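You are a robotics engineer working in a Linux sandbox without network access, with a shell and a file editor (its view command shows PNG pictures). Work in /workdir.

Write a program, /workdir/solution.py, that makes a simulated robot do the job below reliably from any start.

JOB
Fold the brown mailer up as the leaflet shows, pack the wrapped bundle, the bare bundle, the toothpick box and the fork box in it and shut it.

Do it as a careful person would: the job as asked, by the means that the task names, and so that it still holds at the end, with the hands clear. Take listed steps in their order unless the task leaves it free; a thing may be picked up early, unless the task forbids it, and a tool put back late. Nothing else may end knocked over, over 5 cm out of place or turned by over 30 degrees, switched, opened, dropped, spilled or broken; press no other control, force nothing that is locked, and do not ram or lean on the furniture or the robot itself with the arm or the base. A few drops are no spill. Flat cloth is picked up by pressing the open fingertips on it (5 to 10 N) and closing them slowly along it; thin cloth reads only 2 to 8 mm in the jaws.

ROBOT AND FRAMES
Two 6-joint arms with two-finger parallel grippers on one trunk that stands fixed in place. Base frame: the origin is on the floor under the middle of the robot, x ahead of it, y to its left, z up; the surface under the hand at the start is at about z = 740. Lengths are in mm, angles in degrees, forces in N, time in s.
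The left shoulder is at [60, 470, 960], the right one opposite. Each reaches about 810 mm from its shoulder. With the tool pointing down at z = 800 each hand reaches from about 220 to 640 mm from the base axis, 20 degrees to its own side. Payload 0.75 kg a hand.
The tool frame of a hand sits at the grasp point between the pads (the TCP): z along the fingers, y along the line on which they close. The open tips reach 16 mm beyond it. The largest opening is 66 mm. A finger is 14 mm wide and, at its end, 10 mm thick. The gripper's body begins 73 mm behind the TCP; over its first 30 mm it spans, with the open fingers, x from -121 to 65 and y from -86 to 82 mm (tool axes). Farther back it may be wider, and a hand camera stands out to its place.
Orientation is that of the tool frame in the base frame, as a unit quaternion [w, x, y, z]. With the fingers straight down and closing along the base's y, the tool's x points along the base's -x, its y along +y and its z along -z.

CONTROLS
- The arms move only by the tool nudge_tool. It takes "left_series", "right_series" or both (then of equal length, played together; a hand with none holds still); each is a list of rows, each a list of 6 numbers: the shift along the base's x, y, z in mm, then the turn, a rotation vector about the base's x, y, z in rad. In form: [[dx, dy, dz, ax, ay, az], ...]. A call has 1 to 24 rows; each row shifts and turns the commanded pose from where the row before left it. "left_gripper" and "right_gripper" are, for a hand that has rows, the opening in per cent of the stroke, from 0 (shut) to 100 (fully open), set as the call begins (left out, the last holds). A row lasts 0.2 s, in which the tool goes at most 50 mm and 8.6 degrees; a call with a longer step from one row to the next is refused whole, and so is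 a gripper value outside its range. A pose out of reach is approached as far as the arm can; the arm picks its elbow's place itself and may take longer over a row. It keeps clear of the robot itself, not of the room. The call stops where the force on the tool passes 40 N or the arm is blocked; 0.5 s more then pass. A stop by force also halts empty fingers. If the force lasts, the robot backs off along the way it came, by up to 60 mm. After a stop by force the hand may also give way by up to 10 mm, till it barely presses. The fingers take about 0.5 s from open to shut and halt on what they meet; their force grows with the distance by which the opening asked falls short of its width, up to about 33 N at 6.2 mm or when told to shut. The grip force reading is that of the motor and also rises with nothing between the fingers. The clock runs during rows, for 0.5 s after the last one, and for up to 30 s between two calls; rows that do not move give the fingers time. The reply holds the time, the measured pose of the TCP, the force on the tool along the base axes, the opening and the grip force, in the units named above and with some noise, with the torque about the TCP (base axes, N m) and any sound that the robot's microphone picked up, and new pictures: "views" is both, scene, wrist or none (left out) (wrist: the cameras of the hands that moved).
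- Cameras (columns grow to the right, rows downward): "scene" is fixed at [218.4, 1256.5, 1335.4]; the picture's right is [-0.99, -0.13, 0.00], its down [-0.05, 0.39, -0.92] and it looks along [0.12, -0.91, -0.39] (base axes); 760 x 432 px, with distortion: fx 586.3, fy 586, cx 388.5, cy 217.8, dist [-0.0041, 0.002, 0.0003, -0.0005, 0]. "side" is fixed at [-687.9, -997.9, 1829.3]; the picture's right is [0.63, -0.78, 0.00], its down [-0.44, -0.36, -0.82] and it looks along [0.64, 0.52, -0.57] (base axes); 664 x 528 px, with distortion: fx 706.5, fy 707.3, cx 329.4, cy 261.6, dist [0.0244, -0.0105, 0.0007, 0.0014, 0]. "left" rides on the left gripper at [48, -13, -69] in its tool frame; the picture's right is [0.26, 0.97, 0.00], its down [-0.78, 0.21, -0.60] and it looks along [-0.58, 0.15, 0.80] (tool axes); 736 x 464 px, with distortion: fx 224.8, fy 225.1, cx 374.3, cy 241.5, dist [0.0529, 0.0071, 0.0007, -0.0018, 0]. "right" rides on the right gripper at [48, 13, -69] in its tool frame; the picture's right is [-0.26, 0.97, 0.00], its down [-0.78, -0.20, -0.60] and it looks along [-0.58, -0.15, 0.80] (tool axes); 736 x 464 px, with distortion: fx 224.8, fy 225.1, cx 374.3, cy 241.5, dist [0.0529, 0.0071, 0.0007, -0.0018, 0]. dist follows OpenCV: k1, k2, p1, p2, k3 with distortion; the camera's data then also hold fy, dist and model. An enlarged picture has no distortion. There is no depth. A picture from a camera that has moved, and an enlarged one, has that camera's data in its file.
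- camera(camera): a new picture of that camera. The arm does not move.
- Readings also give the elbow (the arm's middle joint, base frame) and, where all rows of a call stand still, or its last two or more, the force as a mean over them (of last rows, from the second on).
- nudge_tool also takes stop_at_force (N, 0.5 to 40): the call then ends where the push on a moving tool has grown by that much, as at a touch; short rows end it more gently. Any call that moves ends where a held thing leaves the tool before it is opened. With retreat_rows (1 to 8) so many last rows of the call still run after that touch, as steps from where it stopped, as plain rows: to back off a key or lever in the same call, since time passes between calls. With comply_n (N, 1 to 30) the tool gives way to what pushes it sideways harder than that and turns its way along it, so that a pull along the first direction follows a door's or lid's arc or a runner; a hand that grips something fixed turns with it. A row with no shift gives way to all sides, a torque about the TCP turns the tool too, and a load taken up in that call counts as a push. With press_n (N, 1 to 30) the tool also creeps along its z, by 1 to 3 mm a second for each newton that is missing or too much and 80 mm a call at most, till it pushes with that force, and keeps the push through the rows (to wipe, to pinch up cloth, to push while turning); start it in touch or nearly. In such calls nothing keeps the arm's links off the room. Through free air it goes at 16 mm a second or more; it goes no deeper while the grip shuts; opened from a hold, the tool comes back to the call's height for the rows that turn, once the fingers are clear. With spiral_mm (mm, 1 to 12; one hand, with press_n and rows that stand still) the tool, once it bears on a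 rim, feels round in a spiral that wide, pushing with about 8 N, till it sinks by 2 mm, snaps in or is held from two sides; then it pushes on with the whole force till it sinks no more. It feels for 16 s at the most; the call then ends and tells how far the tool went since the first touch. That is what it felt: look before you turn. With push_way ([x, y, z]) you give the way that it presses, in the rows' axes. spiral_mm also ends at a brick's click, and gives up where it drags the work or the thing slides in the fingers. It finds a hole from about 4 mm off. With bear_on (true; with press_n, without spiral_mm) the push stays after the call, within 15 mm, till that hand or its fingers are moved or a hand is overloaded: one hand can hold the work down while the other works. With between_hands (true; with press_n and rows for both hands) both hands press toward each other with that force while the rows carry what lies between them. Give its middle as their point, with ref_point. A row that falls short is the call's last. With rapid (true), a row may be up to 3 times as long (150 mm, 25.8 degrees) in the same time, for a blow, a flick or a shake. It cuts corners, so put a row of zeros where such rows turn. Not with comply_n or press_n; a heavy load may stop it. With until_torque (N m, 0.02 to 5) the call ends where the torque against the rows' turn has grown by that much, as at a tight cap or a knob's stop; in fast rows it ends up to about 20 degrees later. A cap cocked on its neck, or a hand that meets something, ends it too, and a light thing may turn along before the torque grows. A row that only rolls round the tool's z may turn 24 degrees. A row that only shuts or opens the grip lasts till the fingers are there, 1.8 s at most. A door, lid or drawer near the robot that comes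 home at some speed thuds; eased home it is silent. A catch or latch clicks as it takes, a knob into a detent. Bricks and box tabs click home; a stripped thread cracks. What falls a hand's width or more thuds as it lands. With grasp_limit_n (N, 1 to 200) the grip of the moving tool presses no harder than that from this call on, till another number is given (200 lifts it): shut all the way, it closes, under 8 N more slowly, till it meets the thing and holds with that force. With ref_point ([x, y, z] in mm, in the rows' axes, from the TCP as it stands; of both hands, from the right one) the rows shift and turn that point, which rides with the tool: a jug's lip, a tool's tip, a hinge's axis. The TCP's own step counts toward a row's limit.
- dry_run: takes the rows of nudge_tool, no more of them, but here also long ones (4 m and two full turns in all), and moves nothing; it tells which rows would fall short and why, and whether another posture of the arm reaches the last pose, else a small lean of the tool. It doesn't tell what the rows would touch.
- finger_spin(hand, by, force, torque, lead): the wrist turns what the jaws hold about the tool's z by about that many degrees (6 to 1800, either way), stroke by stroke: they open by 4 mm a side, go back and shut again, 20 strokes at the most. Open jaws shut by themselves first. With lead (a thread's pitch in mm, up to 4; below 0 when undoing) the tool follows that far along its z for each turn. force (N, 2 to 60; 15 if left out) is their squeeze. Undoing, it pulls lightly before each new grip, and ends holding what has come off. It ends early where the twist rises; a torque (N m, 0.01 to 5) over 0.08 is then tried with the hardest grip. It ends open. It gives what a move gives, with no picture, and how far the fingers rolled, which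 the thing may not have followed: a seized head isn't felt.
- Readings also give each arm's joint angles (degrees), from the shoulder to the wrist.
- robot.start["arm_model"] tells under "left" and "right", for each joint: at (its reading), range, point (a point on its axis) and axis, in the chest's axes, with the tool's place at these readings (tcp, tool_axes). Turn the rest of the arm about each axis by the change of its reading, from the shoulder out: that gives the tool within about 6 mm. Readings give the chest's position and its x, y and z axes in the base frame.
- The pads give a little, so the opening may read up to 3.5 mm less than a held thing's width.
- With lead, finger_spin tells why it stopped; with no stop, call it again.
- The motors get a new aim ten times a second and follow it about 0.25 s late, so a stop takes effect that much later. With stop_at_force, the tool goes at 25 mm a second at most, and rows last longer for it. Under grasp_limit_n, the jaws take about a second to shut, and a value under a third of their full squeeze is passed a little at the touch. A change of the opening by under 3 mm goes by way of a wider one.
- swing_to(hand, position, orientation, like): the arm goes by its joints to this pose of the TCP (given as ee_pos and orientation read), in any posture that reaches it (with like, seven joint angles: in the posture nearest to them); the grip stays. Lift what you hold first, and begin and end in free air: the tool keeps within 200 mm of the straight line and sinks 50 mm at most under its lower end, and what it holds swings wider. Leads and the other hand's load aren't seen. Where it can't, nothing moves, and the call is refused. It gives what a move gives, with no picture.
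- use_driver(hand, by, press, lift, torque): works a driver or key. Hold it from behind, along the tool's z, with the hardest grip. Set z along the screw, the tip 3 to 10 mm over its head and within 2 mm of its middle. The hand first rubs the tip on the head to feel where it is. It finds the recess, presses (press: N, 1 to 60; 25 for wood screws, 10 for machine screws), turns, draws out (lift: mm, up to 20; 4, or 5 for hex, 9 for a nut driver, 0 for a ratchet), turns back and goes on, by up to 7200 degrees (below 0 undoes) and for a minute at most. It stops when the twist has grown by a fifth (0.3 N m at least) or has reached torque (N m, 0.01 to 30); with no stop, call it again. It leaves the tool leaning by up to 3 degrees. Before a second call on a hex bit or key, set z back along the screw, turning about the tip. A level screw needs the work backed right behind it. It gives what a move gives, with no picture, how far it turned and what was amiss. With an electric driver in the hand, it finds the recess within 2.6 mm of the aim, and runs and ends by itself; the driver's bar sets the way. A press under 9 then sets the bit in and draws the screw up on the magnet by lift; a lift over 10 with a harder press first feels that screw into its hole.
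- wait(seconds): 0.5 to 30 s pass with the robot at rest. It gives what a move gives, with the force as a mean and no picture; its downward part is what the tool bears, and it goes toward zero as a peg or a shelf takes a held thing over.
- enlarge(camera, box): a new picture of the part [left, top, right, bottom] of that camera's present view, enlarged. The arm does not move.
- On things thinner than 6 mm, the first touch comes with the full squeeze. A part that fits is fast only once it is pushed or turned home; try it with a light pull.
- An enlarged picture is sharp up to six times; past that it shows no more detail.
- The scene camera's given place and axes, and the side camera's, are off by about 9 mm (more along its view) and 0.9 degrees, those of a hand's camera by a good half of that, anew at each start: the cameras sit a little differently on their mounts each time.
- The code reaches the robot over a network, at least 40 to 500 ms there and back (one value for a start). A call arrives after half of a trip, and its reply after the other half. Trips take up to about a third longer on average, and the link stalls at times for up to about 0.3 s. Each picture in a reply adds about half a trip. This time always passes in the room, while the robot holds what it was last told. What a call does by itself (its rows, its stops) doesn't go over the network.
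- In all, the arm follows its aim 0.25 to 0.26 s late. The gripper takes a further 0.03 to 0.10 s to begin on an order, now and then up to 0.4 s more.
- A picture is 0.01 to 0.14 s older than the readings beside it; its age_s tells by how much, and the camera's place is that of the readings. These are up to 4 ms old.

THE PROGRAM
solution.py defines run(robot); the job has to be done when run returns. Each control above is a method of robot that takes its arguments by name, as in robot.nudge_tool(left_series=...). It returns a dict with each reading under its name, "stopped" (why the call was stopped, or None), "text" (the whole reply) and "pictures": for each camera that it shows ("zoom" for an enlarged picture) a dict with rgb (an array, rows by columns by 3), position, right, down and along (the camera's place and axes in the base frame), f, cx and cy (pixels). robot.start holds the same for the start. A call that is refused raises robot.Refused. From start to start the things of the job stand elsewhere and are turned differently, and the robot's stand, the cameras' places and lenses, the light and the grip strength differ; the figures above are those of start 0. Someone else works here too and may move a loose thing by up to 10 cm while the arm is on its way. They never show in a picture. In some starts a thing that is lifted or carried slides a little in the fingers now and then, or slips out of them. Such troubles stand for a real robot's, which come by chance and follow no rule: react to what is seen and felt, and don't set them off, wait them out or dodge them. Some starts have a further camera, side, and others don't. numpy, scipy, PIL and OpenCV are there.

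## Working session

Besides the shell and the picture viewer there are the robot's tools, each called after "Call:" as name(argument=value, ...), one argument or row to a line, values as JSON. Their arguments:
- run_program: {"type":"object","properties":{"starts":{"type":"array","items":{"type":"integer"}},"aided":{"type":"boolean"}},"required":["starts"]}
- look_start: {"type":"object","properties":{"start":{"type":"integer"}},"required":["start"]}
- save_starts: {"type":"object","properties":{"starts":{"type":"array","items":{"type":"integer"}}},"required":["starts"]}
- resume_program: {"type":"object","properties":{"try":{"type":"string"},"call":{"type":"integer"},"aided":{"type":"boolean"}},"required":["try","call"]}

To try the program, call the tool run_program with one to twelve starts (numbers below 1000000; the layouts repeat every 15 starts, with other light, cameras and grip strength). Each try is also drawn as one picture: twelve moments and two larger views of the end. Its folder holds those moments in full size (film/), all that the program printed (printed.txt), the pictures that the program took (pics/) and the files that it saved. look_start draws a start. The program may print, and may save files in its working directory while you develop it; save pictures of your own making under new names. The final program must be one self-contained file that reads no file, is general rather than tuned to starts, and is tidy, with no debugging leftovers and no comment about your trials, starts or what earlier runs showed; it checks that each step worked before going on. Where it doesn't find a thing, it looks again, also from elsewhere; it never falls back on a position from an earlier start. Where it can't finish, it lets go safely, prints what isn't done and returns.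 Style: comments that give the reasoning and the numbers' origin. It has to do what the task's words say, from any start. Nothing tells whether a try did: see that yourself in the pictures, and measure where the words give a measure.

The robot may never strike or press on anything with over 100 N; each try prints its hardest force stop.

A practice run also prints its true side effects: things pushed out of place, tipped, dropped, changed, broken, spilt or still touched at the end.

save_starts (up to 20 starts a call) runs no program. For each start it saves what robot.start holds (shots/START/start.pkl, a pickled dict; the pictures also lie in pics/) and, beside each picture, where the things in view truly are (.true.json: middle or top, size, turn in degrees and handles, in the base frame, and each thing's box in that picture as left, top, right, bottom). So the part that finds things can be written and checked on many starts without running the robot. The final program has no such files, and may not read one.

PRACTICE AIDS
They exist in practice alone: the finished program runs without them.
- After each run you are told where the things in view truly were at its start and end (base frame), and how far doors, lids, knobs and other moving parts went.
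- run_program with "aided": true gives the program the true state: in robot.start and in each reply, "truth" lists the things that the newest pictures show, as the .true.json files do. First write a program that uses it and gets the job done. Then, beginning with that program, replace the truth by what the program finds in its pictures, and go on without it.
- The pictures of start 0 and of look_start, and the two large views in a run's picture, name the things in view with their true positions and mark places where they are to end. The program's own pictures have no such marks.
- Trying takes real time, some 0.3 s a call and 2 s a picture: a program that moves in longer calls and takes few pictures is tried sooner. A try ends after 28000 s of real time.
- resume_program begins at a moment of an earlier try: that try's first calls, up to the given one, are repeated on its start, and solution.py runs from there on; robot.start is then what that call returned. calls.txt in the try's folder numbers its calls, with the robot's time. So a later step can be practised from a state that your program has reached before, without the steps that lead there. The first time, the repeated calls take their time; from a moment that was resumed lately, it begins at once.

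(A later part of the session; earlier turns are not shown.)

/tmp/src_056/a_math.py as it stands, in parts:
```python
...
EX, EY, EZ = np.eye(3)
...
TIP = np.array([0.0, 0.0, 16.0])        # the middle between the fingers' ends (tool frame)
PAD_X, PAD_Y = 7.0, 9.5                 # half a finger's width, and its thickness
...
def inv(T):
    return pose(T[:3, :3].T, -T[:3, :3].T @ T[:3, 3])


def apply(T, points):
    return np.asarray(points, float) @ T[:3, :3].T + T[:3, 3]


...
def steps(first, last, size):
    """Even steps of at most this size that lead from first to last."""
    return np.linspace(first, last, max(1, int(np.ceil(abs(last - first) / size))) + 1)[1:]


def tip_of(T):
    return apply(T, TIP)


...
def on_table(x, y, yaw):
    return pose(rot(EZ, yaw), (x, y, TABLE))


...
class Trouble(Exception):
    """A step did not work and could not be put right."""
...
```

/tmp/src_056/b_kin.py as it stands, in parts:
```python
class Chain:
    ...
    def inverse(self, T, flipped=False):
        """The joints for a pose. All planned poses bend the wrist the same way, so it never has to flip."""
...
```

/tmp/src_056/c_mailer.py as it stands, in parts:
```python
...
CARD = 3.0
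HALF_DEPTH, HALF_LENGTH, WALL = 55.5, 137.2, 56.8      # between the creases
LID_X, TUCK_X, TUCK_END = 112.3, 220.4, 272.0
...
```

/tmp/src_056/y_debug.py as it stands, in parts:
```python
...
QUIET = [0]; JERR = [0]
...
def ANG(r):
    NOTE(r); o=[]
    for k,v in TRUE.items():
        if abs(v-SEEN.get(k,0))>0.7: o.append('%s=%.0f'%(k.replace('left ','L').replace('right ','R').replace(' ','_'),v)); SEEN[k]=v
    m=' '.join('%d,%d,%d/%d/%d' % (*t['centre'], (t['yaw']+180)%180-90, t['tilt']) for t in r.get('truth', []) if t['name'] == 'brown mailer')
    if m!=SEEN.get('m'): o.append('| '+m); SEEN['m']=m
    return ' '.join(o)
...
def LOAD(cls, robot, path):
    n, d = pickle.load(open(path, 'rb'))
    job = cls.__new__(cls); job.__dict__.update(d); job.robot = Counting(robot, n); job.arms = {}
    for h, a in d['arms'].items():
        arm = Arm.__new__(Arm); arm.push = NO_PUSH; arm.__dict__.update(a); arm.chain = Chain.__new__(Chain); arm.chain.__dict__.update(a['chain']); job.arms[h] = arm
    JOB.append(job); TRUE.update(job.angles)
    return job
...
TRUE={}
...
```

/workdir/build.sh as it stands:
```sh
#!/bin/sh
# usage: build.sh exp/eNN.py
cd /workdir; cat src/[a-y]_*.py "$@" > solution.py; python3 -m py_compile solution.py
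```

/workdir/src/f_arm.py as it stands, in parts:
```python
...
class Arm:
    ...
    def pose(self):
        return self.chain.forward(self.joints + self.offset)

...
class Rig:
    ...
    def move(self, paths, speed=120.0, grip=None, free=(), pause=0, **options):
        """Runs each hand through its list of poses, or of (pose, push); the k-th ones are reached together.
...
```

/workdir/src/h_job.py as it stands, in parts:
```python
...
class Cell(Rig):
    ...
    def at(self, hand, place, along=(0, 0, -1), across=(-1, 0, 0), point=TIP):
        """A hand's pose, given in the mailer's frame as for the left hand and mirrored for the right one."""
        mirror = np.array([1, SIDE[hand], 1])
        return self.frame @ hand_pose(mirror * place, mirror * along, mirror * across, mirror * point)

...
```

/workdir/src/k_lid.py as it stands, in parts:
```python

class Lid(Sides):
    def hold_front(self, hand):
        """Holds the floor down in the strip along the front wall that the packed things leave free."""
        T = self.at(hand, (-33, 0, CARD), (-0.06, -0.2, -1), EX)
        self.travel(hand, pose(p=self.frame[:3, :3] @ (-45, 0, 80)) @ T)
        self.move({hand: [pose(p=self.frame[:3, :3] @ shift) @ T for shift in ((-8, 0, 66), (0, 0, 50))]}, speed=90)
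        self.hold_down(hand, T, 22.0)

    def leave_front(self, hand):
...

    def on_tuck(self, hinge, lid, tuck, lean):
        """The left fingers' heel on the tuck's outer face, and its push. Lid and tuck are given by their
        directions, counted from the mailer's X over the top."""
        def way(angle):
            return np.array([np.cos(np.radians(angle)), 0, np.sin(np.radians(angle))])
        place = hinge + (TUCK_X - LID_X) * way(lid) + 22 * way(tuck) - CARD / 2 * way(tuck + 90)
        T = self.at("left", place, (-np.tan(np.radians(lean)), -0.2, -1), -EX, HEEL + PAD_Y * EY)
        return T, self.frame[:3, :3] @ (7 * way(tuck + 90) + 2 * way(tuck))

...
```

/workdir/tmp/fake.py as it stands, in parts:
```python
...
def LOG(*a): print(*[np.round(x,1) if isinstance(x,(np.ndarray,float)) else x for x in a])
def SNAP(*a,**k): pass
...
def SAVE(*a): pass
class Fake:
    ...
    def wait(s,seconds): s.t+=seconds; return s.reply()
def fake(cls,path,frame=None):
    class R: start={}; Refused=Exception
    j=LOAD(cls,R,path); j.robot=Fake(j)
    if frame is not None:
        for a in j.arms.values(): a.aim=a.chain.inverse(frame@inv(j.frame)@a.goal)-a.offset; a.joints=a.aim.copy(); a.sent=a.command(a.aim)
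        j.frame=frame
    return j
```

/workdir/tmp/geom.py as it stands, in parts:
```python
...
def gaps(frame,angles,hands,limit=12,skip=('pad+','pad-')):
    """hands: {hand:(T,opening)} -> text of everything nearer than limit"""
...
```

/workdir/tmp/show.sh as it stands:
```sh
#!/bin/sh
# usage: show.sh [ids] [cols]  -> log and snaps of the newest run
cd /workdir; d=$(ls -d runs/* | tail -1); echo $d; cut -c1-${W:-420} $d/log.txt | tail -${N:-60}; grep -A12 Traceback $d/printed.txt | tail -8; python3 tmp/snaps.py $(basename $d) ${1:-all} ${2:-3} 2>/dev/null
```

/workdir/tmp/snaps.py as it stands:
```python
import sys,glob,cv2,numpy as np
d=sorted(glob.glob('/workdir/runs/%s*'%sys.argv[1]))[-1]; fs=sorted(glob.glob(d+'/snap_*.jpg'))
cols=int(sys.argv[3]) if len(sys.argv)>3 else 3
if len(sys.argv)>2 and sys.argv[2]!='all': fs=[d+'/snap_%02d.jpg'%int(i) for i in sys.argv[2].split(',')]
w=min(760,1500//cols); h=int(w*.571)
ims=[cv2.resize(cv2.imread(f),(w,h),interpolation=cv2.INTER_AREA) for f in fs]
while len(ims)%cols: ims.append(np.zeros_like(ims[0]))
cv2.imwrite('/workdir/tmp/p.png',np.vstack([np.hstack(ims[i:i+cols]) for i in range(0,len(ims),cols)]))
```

View /workdir/tmp/p.png

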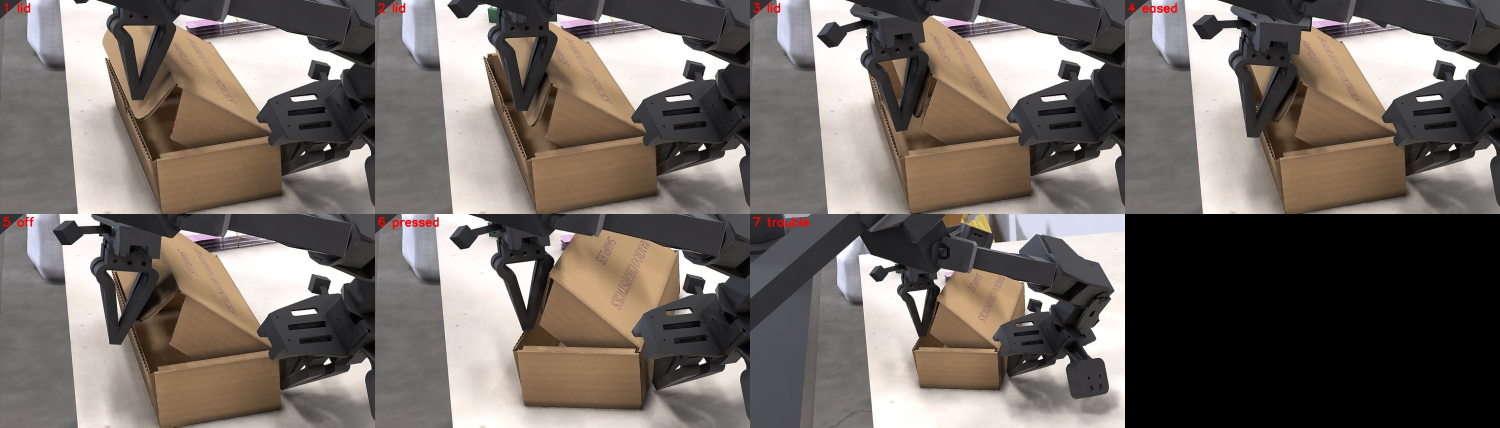

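```bash
cd /workdir; python3 - <<'E'
s=open('src/k_lid.py').read()
a=s.index("    def on_tuck(")
s=s[:a]+'''    def fork(self, place, lean, tip):
        """The left hand with its jaws along X and its wrist toward the robot; `tip` is a point between the fingers'
        ends, in mm from their middle toward the lid."""
        return self.at("left", place, (np.tan(np.radians(lean)), -0.05, -1), -EY, TIP + tip * FORK_Y)

    def on_tuck(self, hinge, lid, tuck):
        """The near finger's end on the tuck's outer face, and its push. Lid and tuck are given by their
        directions, counted from the mailer's X over the top."""
        def way(angle):
            return np.array([np.cos(np.radians(angle)), 0, np.sin(np.radians(angle))])
        proud = CARD / 2 + PAD_Y * max(0, np.sin(np.radians(200 - tuck)))
        place = hinge + (TUCK_X - LID_X) * way(lid) + 22 * way(tuck) - proud * way(tuck + 90)
        return self.fork(place, 20, -FORK / 2), self.frame[:3, :3] @ (7 * way(tuck + 90) + 2 * way(tuck))

    def close_lid(self):
        way, stop = self.frame[:3, 0], self.arms["right"].goal
        lid = self.angles["back"] + self.angles["lid"]
        tuck = lid + self.angles["tuck"]
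        free = np.array([HALF_DEPTH + WALL * np.cos(np.radians(self.angles["back"])), -98, WALL + 1])
        hinge = np.array([apply(inv(self.frame), tip_of(stop))[0] - 7, -98, WALL + 1])
        first = self.on_tuck(free, lid, tuck)[0]
        self.move({"left": [self.at("left", (-50, 230, 220), across=-EY), pose(p=35 * EZ) @ first]}, speed=170, grip={"left": FORK}, free=["left"])
        self.move({"left": pose(p=4 * EZ) @ first}, speed=40)
        stages = [(free + s * (hinge - free), lid + s * (142 - lid), tuck + s * (240 - tuck)) for s in steps(0, 1, 0.25)]
        stages += [(hinge, *stage) for stage in ((145, 255), (149, 268), (154, 272), (159, 276), (164, 278))]
        for k, stage in enumerate(stages):
            T, push = self.on_tuck(*stage)
            self.move({"left": (T, push), "right": (stop, -15 * EZ - way * max(0, 0.8 * push @ way))}, speed=25)
            LOG(np.array(stage[1:]), "err", (tip_of(self.arms["left"].pose) - tip_of(T)) @ self.frame[:3, :3], ANG(self.reply))
            if k in (3, 5, 8):
                SNAP(self, "lid", (0, -60, 70), 360)
        SAVE(self, "in")
        if TRUE["lid"] + TRUE["tuck"] < 165:
            raise Trouble("not in")
        far = apply(inv(self.frame) @ T, TIP + FORK / 2 * FORK_Y)
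        self.move({"left": [(self.fork(far, 8, FORK / 2), -3 * EZ), (self.fork((hinge[0] - 92, -98, far[2] + 2), 0, FORK / 2), -3 * EZ)],
                   "right": (stop, -15 * EZ)}, speed=20)
        SNAP(self, "eased", (0, -60, 70), 360)
        self.move({"left": [(self.fork((hinge[0] - 94, -98, z), 0, FORK / 2), -force * EZ) for z, force in ((70, 5), (58, 8), (57, 16))]}, speed=20)
        LOG("err", (tip_of(self.arms["left"].pose) - tip_of(self.arms["left"].goal)) @ self.frame[:3, :3], ANG(self.reply))
        self.wait(30)
        SNAP(self, "pressed", (0, -60, 70), 360)
        T = self.arms["left"].goal
        self.move({"left": [T, pose(p=50 * EZ) @ T], "right": [stop, pose(p=self.frame[:3, :3] @ (8, -40, 25)) @ stop]}, speed=30)
'''
s=s.replace("class Lid(Sides):","FORK, FORK_Y = 42.0, -EY\n\n\nclass Lid(Sides):")
open('src/k_lid.py','w').write(s)
E
cat > exp/e26.py <<'E'


def go(robot):
    j=LOAD(Lid,robot,'/workdir/runs/061_start4/ck_broken.pkl'); QUIET[0]=1; j.angles['back']=89; ANG(robot.start)
    j.close_lid(); LOG(ANG(j.reply))
    j.wait(30); LOG(ANG(j.reply)); j.wait(30); SNAP(j,'end',(0,-60,70),360)
E
./build.sh exp/e26.py; python3 - <<'E'
exec(open('/workdir/tmp/fake.py').read())
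for y in (20,58):
  j=fake(Lid,'/workdir/runs/061_start4/ck_broken.pkl',on_table(358,y,4)); B=j.arms['right'].goal
  for l,t in ((123,167),(142,240),(164,278)):
    T=j.on_tuck(np.array([62,-98,58]),l,t)[0]; print(np.round(CH['left'].inverse(T)), apply(inv(j.frame)@T,[TIP-21*FORK_Y,TIP+21*FORK_Y]).ravel(), gaps(j.frame,{**j.angles,'back':84,'lid':l-84,'tuck':t-l},{'left':(T,42),'right':(B,0)}))
  T=j.fork((-30,-98,57),0,21); print(np.round(CH['left'].inverse(T)),gaps(j.frame,{**j.angles,'back':89,'lid':91,'tuck':90},{'left':(T,42),'right':(B,0)}))
print(np.round(j.arms['left'].aim))
E
```

```text
[ 67.  62.  16. -18.  92. 158.] [-16.81 -98.   160.11  22.66 -98.   174.48] L: LIMIT -4 q=[ 67  62  16 -18  92 158] | R: LIMIT 10 q=[32 60 59 41 74 83], d405/table 22
[ 68.  58.  35. -19.  79. 164.] [-35.48 -98.   106.25   3.98 -98.   120.62] L: LIMIT 11 q=[ 68  58  35 -19  79 164] | R: LIMIT 10 q=[32 60 59 41 74 83], d405/table 22
[ 69.  59.  41. -19.  73. 167.] [-40.34 -98.    65.8   -0.87 -98.    80.17] L: LIMIT 8 q=[ 69  59  41 -19  73 167] | R: LIMIT 10 q=[32 60 59 41 74 83], d405/table 22
[ 65.  65.  28.   1.  84. 159.] L: LIMIT 5 q=[ 65  65  28   1  84 159] | R: LIMIT 10 q=[32 60 59 41 74 83], d405/table 22
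[ 65.  46.  47. -18.  77. 161.] [-16.81 -98.   160.11  22.66 -98.   174.48] L:  | R: LIMIT 5 q=[35 65 48 40 76 89], d405/table 22
[ 67.  46.  57. -19.  68. 166.] [-35.48 -98.   106.25   3.98 -98.   120.62] L: LIMIT 9 q=[ 67  46  57 -19  68 166] | R: LIMIT 5 q=[35 65 48 40 76 89], d405/table 22
[ 67.  49.  60. -20.  63. 169.] [-40.34 -98.    65.8   -0.87 -98.    80.17] L: LIMIT 6 q=[ 67  49  60 -20  63 169] | R: LIMIT 5 q=[35 65 48 40 76 89], d405/table 22
[ 63.  53.  53.   1.  71. 157.] L:  | R: LIMIT 5 q=[35 65 48 40 76 89], d405/table 22
[ 38.  -8. 122.  -2.  66.  42.]
```

```bash
cd /workdir; sed -i 's/FORK, FORK_Y = 42.0, -EY/FORK, FORK_Y = 42.0, EY/; s/(np.tan(np.radians(lean)), -0.05, -1), -EY, TIP/(np.tan(np.radians(lean)), -0.15, -1), EY, TIP/; s/(-50, 230, 220), across=-EY)/(-50, 230, 220), across=EY)/' src/k_lid.py; ./build.sh exp/e26.py; python3 - <<'E'
exec(open('/workdir/tmp/fake.py').read())
for y in (20,58):
  j=fake(Lid,'/workdir/runs/061_start4/ck_broken.pkl',on_table(358,y,4)); B=j.arms['right'].goal
  for l,t in ((123,167),(164,278)):
    T=j.on_tuck(np.array([62,-98,58]),l,t)[0]; print(np.round(CH['left'].inverse(T)), apply(inv(j.frame)@T,[TIP-21*FORK_Y,TIP+21*FORK_Y]).ravel(), gaps(j.frame,{**j.angles,'back':84,'lid':l-84,'tuck':t-l},{'left':(T,42),'right':(B,0)}))
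  T=j.fork((-30,-98,57),0,21); print(np.round(CH['left'].inverse(T)),gaps(j.frame,{**j.angles,'back':89,'lid':91,'tuck':90},{'left':(T,42),'right':(B,0)}))
E
```

```text
[ 66.  52.  37. -16.  77. -20.] [-16.81 -98.   160.11  22.66 -98.   174.48] L:  | R: LIMIT 10 q=[32 60 59 41 74 83], d405/table 22
[ 68.  53.  52. -19.  62. -12.] [-40.34 -98.    65.8   -0.87 -98.    80.17] L:  | R: LIMIT 10 q=[32 60 59 41 74 83], d405/table 22
[ 64.  57.  45.   3.  70. -23.] L:  | R: LIMIT 10 q=[32 60 59 41 74 83], d405/table 22
[ 64.  41.  57. -17.  68. -19.] [-16.81 -98.   160.11  22.66 -98.   174.48] L:  | R: LIMIT 5 q=[35 65 48 40 76 89], d405/table 22
[ 67.  45.  68. -20.  54. -11.] [-40.34 -98.    65.8   -0.87 -98.    80.17] L:  | R: LIMIT 5 q=[35 65 48 40 76 89], d405/table 22
[ 62.  48.  63.   4.  61. -25.] L:  | R: LIMIT 5 q=[35 65 48 40 76 89], d405/table 22
```

Call:
resume_program(
  try="061_start4",
  call=258,
  aided=true,
)

```text
start 4: the program ran to its end; ended at 1106 s after 24 calls; force stops 0; side effects: none; picture: runs/063_start4/film.png
truly, at the start (base frame, mm): brown mailer middle [379.0, 57.0, 741.0], turned -99.0 degrees; wrapped bundle middle [453.0, 365.0, 750.0], turned -85.0 degrees; brown mailer inside top [383.0, 56.0, 743.0], turned -99.0 degrees; bare bundle middle [526.0, -305.0, 750.0], turned -96.0 degrees; toothpick box middle [355.0, 471.0, 750.0], turned -35.0 degrees; fork box middle [414.0, -402.0, 750.0], turned -6.0 degrees; brown mailer right wall top middle [347.0, -138.0, 741.0], turned to 0.0 degrees (shut 90.0, open 0.0); brown mailer right inner wall middle [342.0, -169.0, 741.0], turned to 0.0 degrees (shut 90.0, open 0.0); brown mailer right outer wall middle [352.0, -107.0, 741.0], turned to 0.0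 degrees (shut 90.0, open 0.0); brown mailer left front ear middle [323.0, 226.0, 741.0], turned to -0.0 degrees (shut 90.0, open 0.0); brown mailer left outer wall middle [406.0, 221.0, 741.0], turned to 0.0 degrees (shut 90.0, open 0.0); brown mailer right front ear middle [272.0, -86.0, 741.0], turned to -0.0 degrees (shut 90.0, open 0.0); brown mailer left wall top middle [411.0, 252.0, 741.0], turned to 0.0 degrees (shut 90.0, open 0.0); brown mailer left inner wall middle [416.0, 283.0, 741.0], turned to 0.0 degrees (shut 90.0, open 0.0); brown mailer right back ear middle [435.0, -113.0, 741.0], turned to 0.0 degrees (shut 90.0, open 0.0); brown mailer left back ear middle [486.0, 200.0, 741.0], turned to 0.0 degrees (shut 90.0, open 0.0)
truly, at the end (base frame, mm): brown mailer middle [349.0, 54.0, 741.0], turned -88.0 degrees; wrapped bundle middle [522.0, 399.0, 750.0], turned -84.0 degrees; brown mailer inside top [353.0, 54.0, 743.0], turned -88.0 degrees; bare bundle middle [526.0, -305.0, 750.0], turned -96.0 degrees; toothpick box middle [355.0, 471.0, 750.0], turned -35.0 degrees; fork box middle [414.0, -402.0, 750.0], turned -6.0 degrees; brown mailer right back ear middle [384.0, -79.0, 768.0], turned to 89.5 degrees (shut 90.0, open 0.0); brown mailer right wall top middle [353.0, -80.0, 799.0], turned to 77.5 degrees (shut 90.0, open 0.0); brown mailer right outer wall middle [353.0, -84.0, 770.0], turned to 89.6 degrees (shut 90.0, open 0.0); brown mailer right inner wall middle [353.0, -77.0, 772.0], turned to 101.7 degrees (shut 90.0, open 0.0); brown mailer right lid wing middle [353.0, -70.0, 776.0], turned to 95.1 degrees (shut 90.0, open 0.0); brown mailer right front ear middle [319.0, -82.0, 771.0], turned to 89.5 degrees (shut 90.0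, open 0.0); brown mailer lid middle [349.0, 54.0, 796.0], turned to 90.8 degrees (shut 90.0, open 0.0); brown mailer tuck flap middle [296.0, 52.0, 769.0], turned to 88.6 degrees (shut 90.0, open 0.0); brown mailer front wall middle [290.0, 52.0, 770.0], turned to 83.6 degrees (shut 90.0, open 0.0); brown mailer back wall middle [404.0, 55.0, 770.0], turned to 91.3 degrees (shut 90.0, open 0.0)
truly, parts that move: brown mailer right wall top turns from 90 (shut) to 0 (open) degrees: 0 at the start, 0 to 77.5 on the way, 77.5 at the end; brown mailer right inner wall turns from 90 (shut) to 0 (open) degrees: 0 at the start, 0 to 101.7 on the way, 101.7 at the end; brown mailer right outer wall turns from 90 (shut) to 0 (open) degrees: 0 at the start, 0 to 89.7 on the way, 89.6 at the end; brown mailer left front ear turns from 90 (shut) to 0 (open) degrees: -0 at the start, -0 to -0 on the way, -0 at the end; brown mailer left outer wall turns from 90 (shut) to 0 (open) degrees: 0 at the start, 0 to 0 on the way, 0 at the end; brown mailer right front ear turns from 90 (shut) to 0 (open) degrees: -0 at the start, -0 to 89.5 on the way, 89.5 at the end; brown mailer left wall top turns from 90 (shut) to 0 (open) degrees: 0 at the start, 0 to 86.2 on the way, 86.2 at the end; brown mailer left inner wall turns from 90 (shut) to 0 (open) degrees: 0 at the start, 0 to 0 on the way, 0 at the end
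```

```bash
cd /workdir; sh tmp/show.sh all 3
```

```text
runs/063_start4
[127.7 185.5] err [-6.8 -1.8 -6.8] lid=45 tuck=50 | 362,58,741/5/0
[132.4 203.7] err [-5.9 -2.2 -4.6] lid=47 tuck=63 | 363,58,742/5/0
[137.2 221.8] err [-5.5 -2.2 -1.8] back=90 lid=49 tuck=74 | 364,57,741/5/0
[142.0 240.0] err [-2.3 -2.1 -0.0] lid=51 tuck=94 | 365,58,742/5/0
SNAP 1 lid  L [-2.3 -2.1 -0.0] op42.3 R [1.0 -0.7 -1.3] op0.1
[145 255] err [0.0 -0.5 1.2] lid=52 tuck=106 | 367,58,742/4/0
[149 268] err [3.1 0.0 4.5] lid=54 tuck=116
SNAP 2 lid  L [3.1 0.0 4.5] op42.7 R [1.0 -0.6 -1.3] op0.1
[154 272] err [3.4 -0.3 4.0] lid=59 | 367,59,742/4/0
[159 276] err [3.4 -0.3 3.7] lid=64
[164 278] err [4.0 -0.4 2.4] lid=70
SNAP 3 lid  L [4.0 -0.4 2.4] op43.1 R [1.0 -0.6 -1.2] op0.1
CHECKPOINT in call 272 real 28
SNAP 4 eased back=91 lid=67 tuck=98 | 349,54,741/2/0 L [4.6 -1.8 4.3] op42.6 R [1.0 -0.7 -1.3] op0.1
err [0.1 -1.0 1.6] lid=90 tuck=89
SNAP 5 pressed front=84 | 349,54,742/2/0 L [-0.3 -0.7 1.5] op42.6 R [1.1 -0.6 -1.4] op0.1
  NEAR go:close_lid:1126 #279 R d405/table 22@0/15
| 349,54,741/2/0

SNAP 6 end  L [2.7 -5.5 14.4] op42.5 R [2.3 -0.3 9.7] op0.1
```

View /workdir/tmp/p.png

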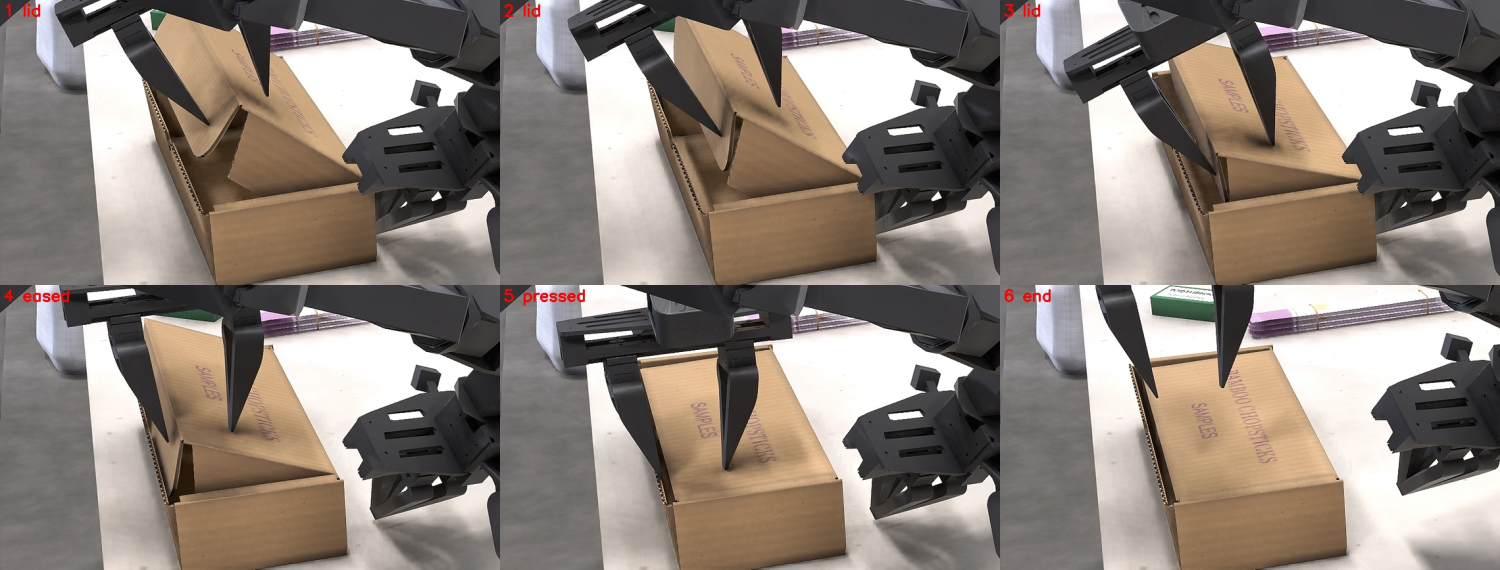

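```bash
cd /workdir; ls; wc -l src/*.py; cat build.sh
```

```text
__pycache__
build.sh
exp
pics
runs
shots
solution.py
src
start0
tmp
  104 src/a_math.py
   80 src/b_kin.py
   98 src/c_mailer.py
   62 src/d_view.py
  198 src/e_fit.py
  153 src/f_arm.py
   45 src/g_calib.py
   62 src/h_job.py
  115 src/i_walls.py
   94 src/j_sides.py
  115 src/k_lid.py
   58 src/x_geom.py
   95 src/y_debug.py
 1279 total
#!/bin/sh
# usage: build.sh exp/eNN.py
cd /workdir; cat src/[a-y]_*.py "$@" > solution.py; python3 -m py_compile solution.py
```

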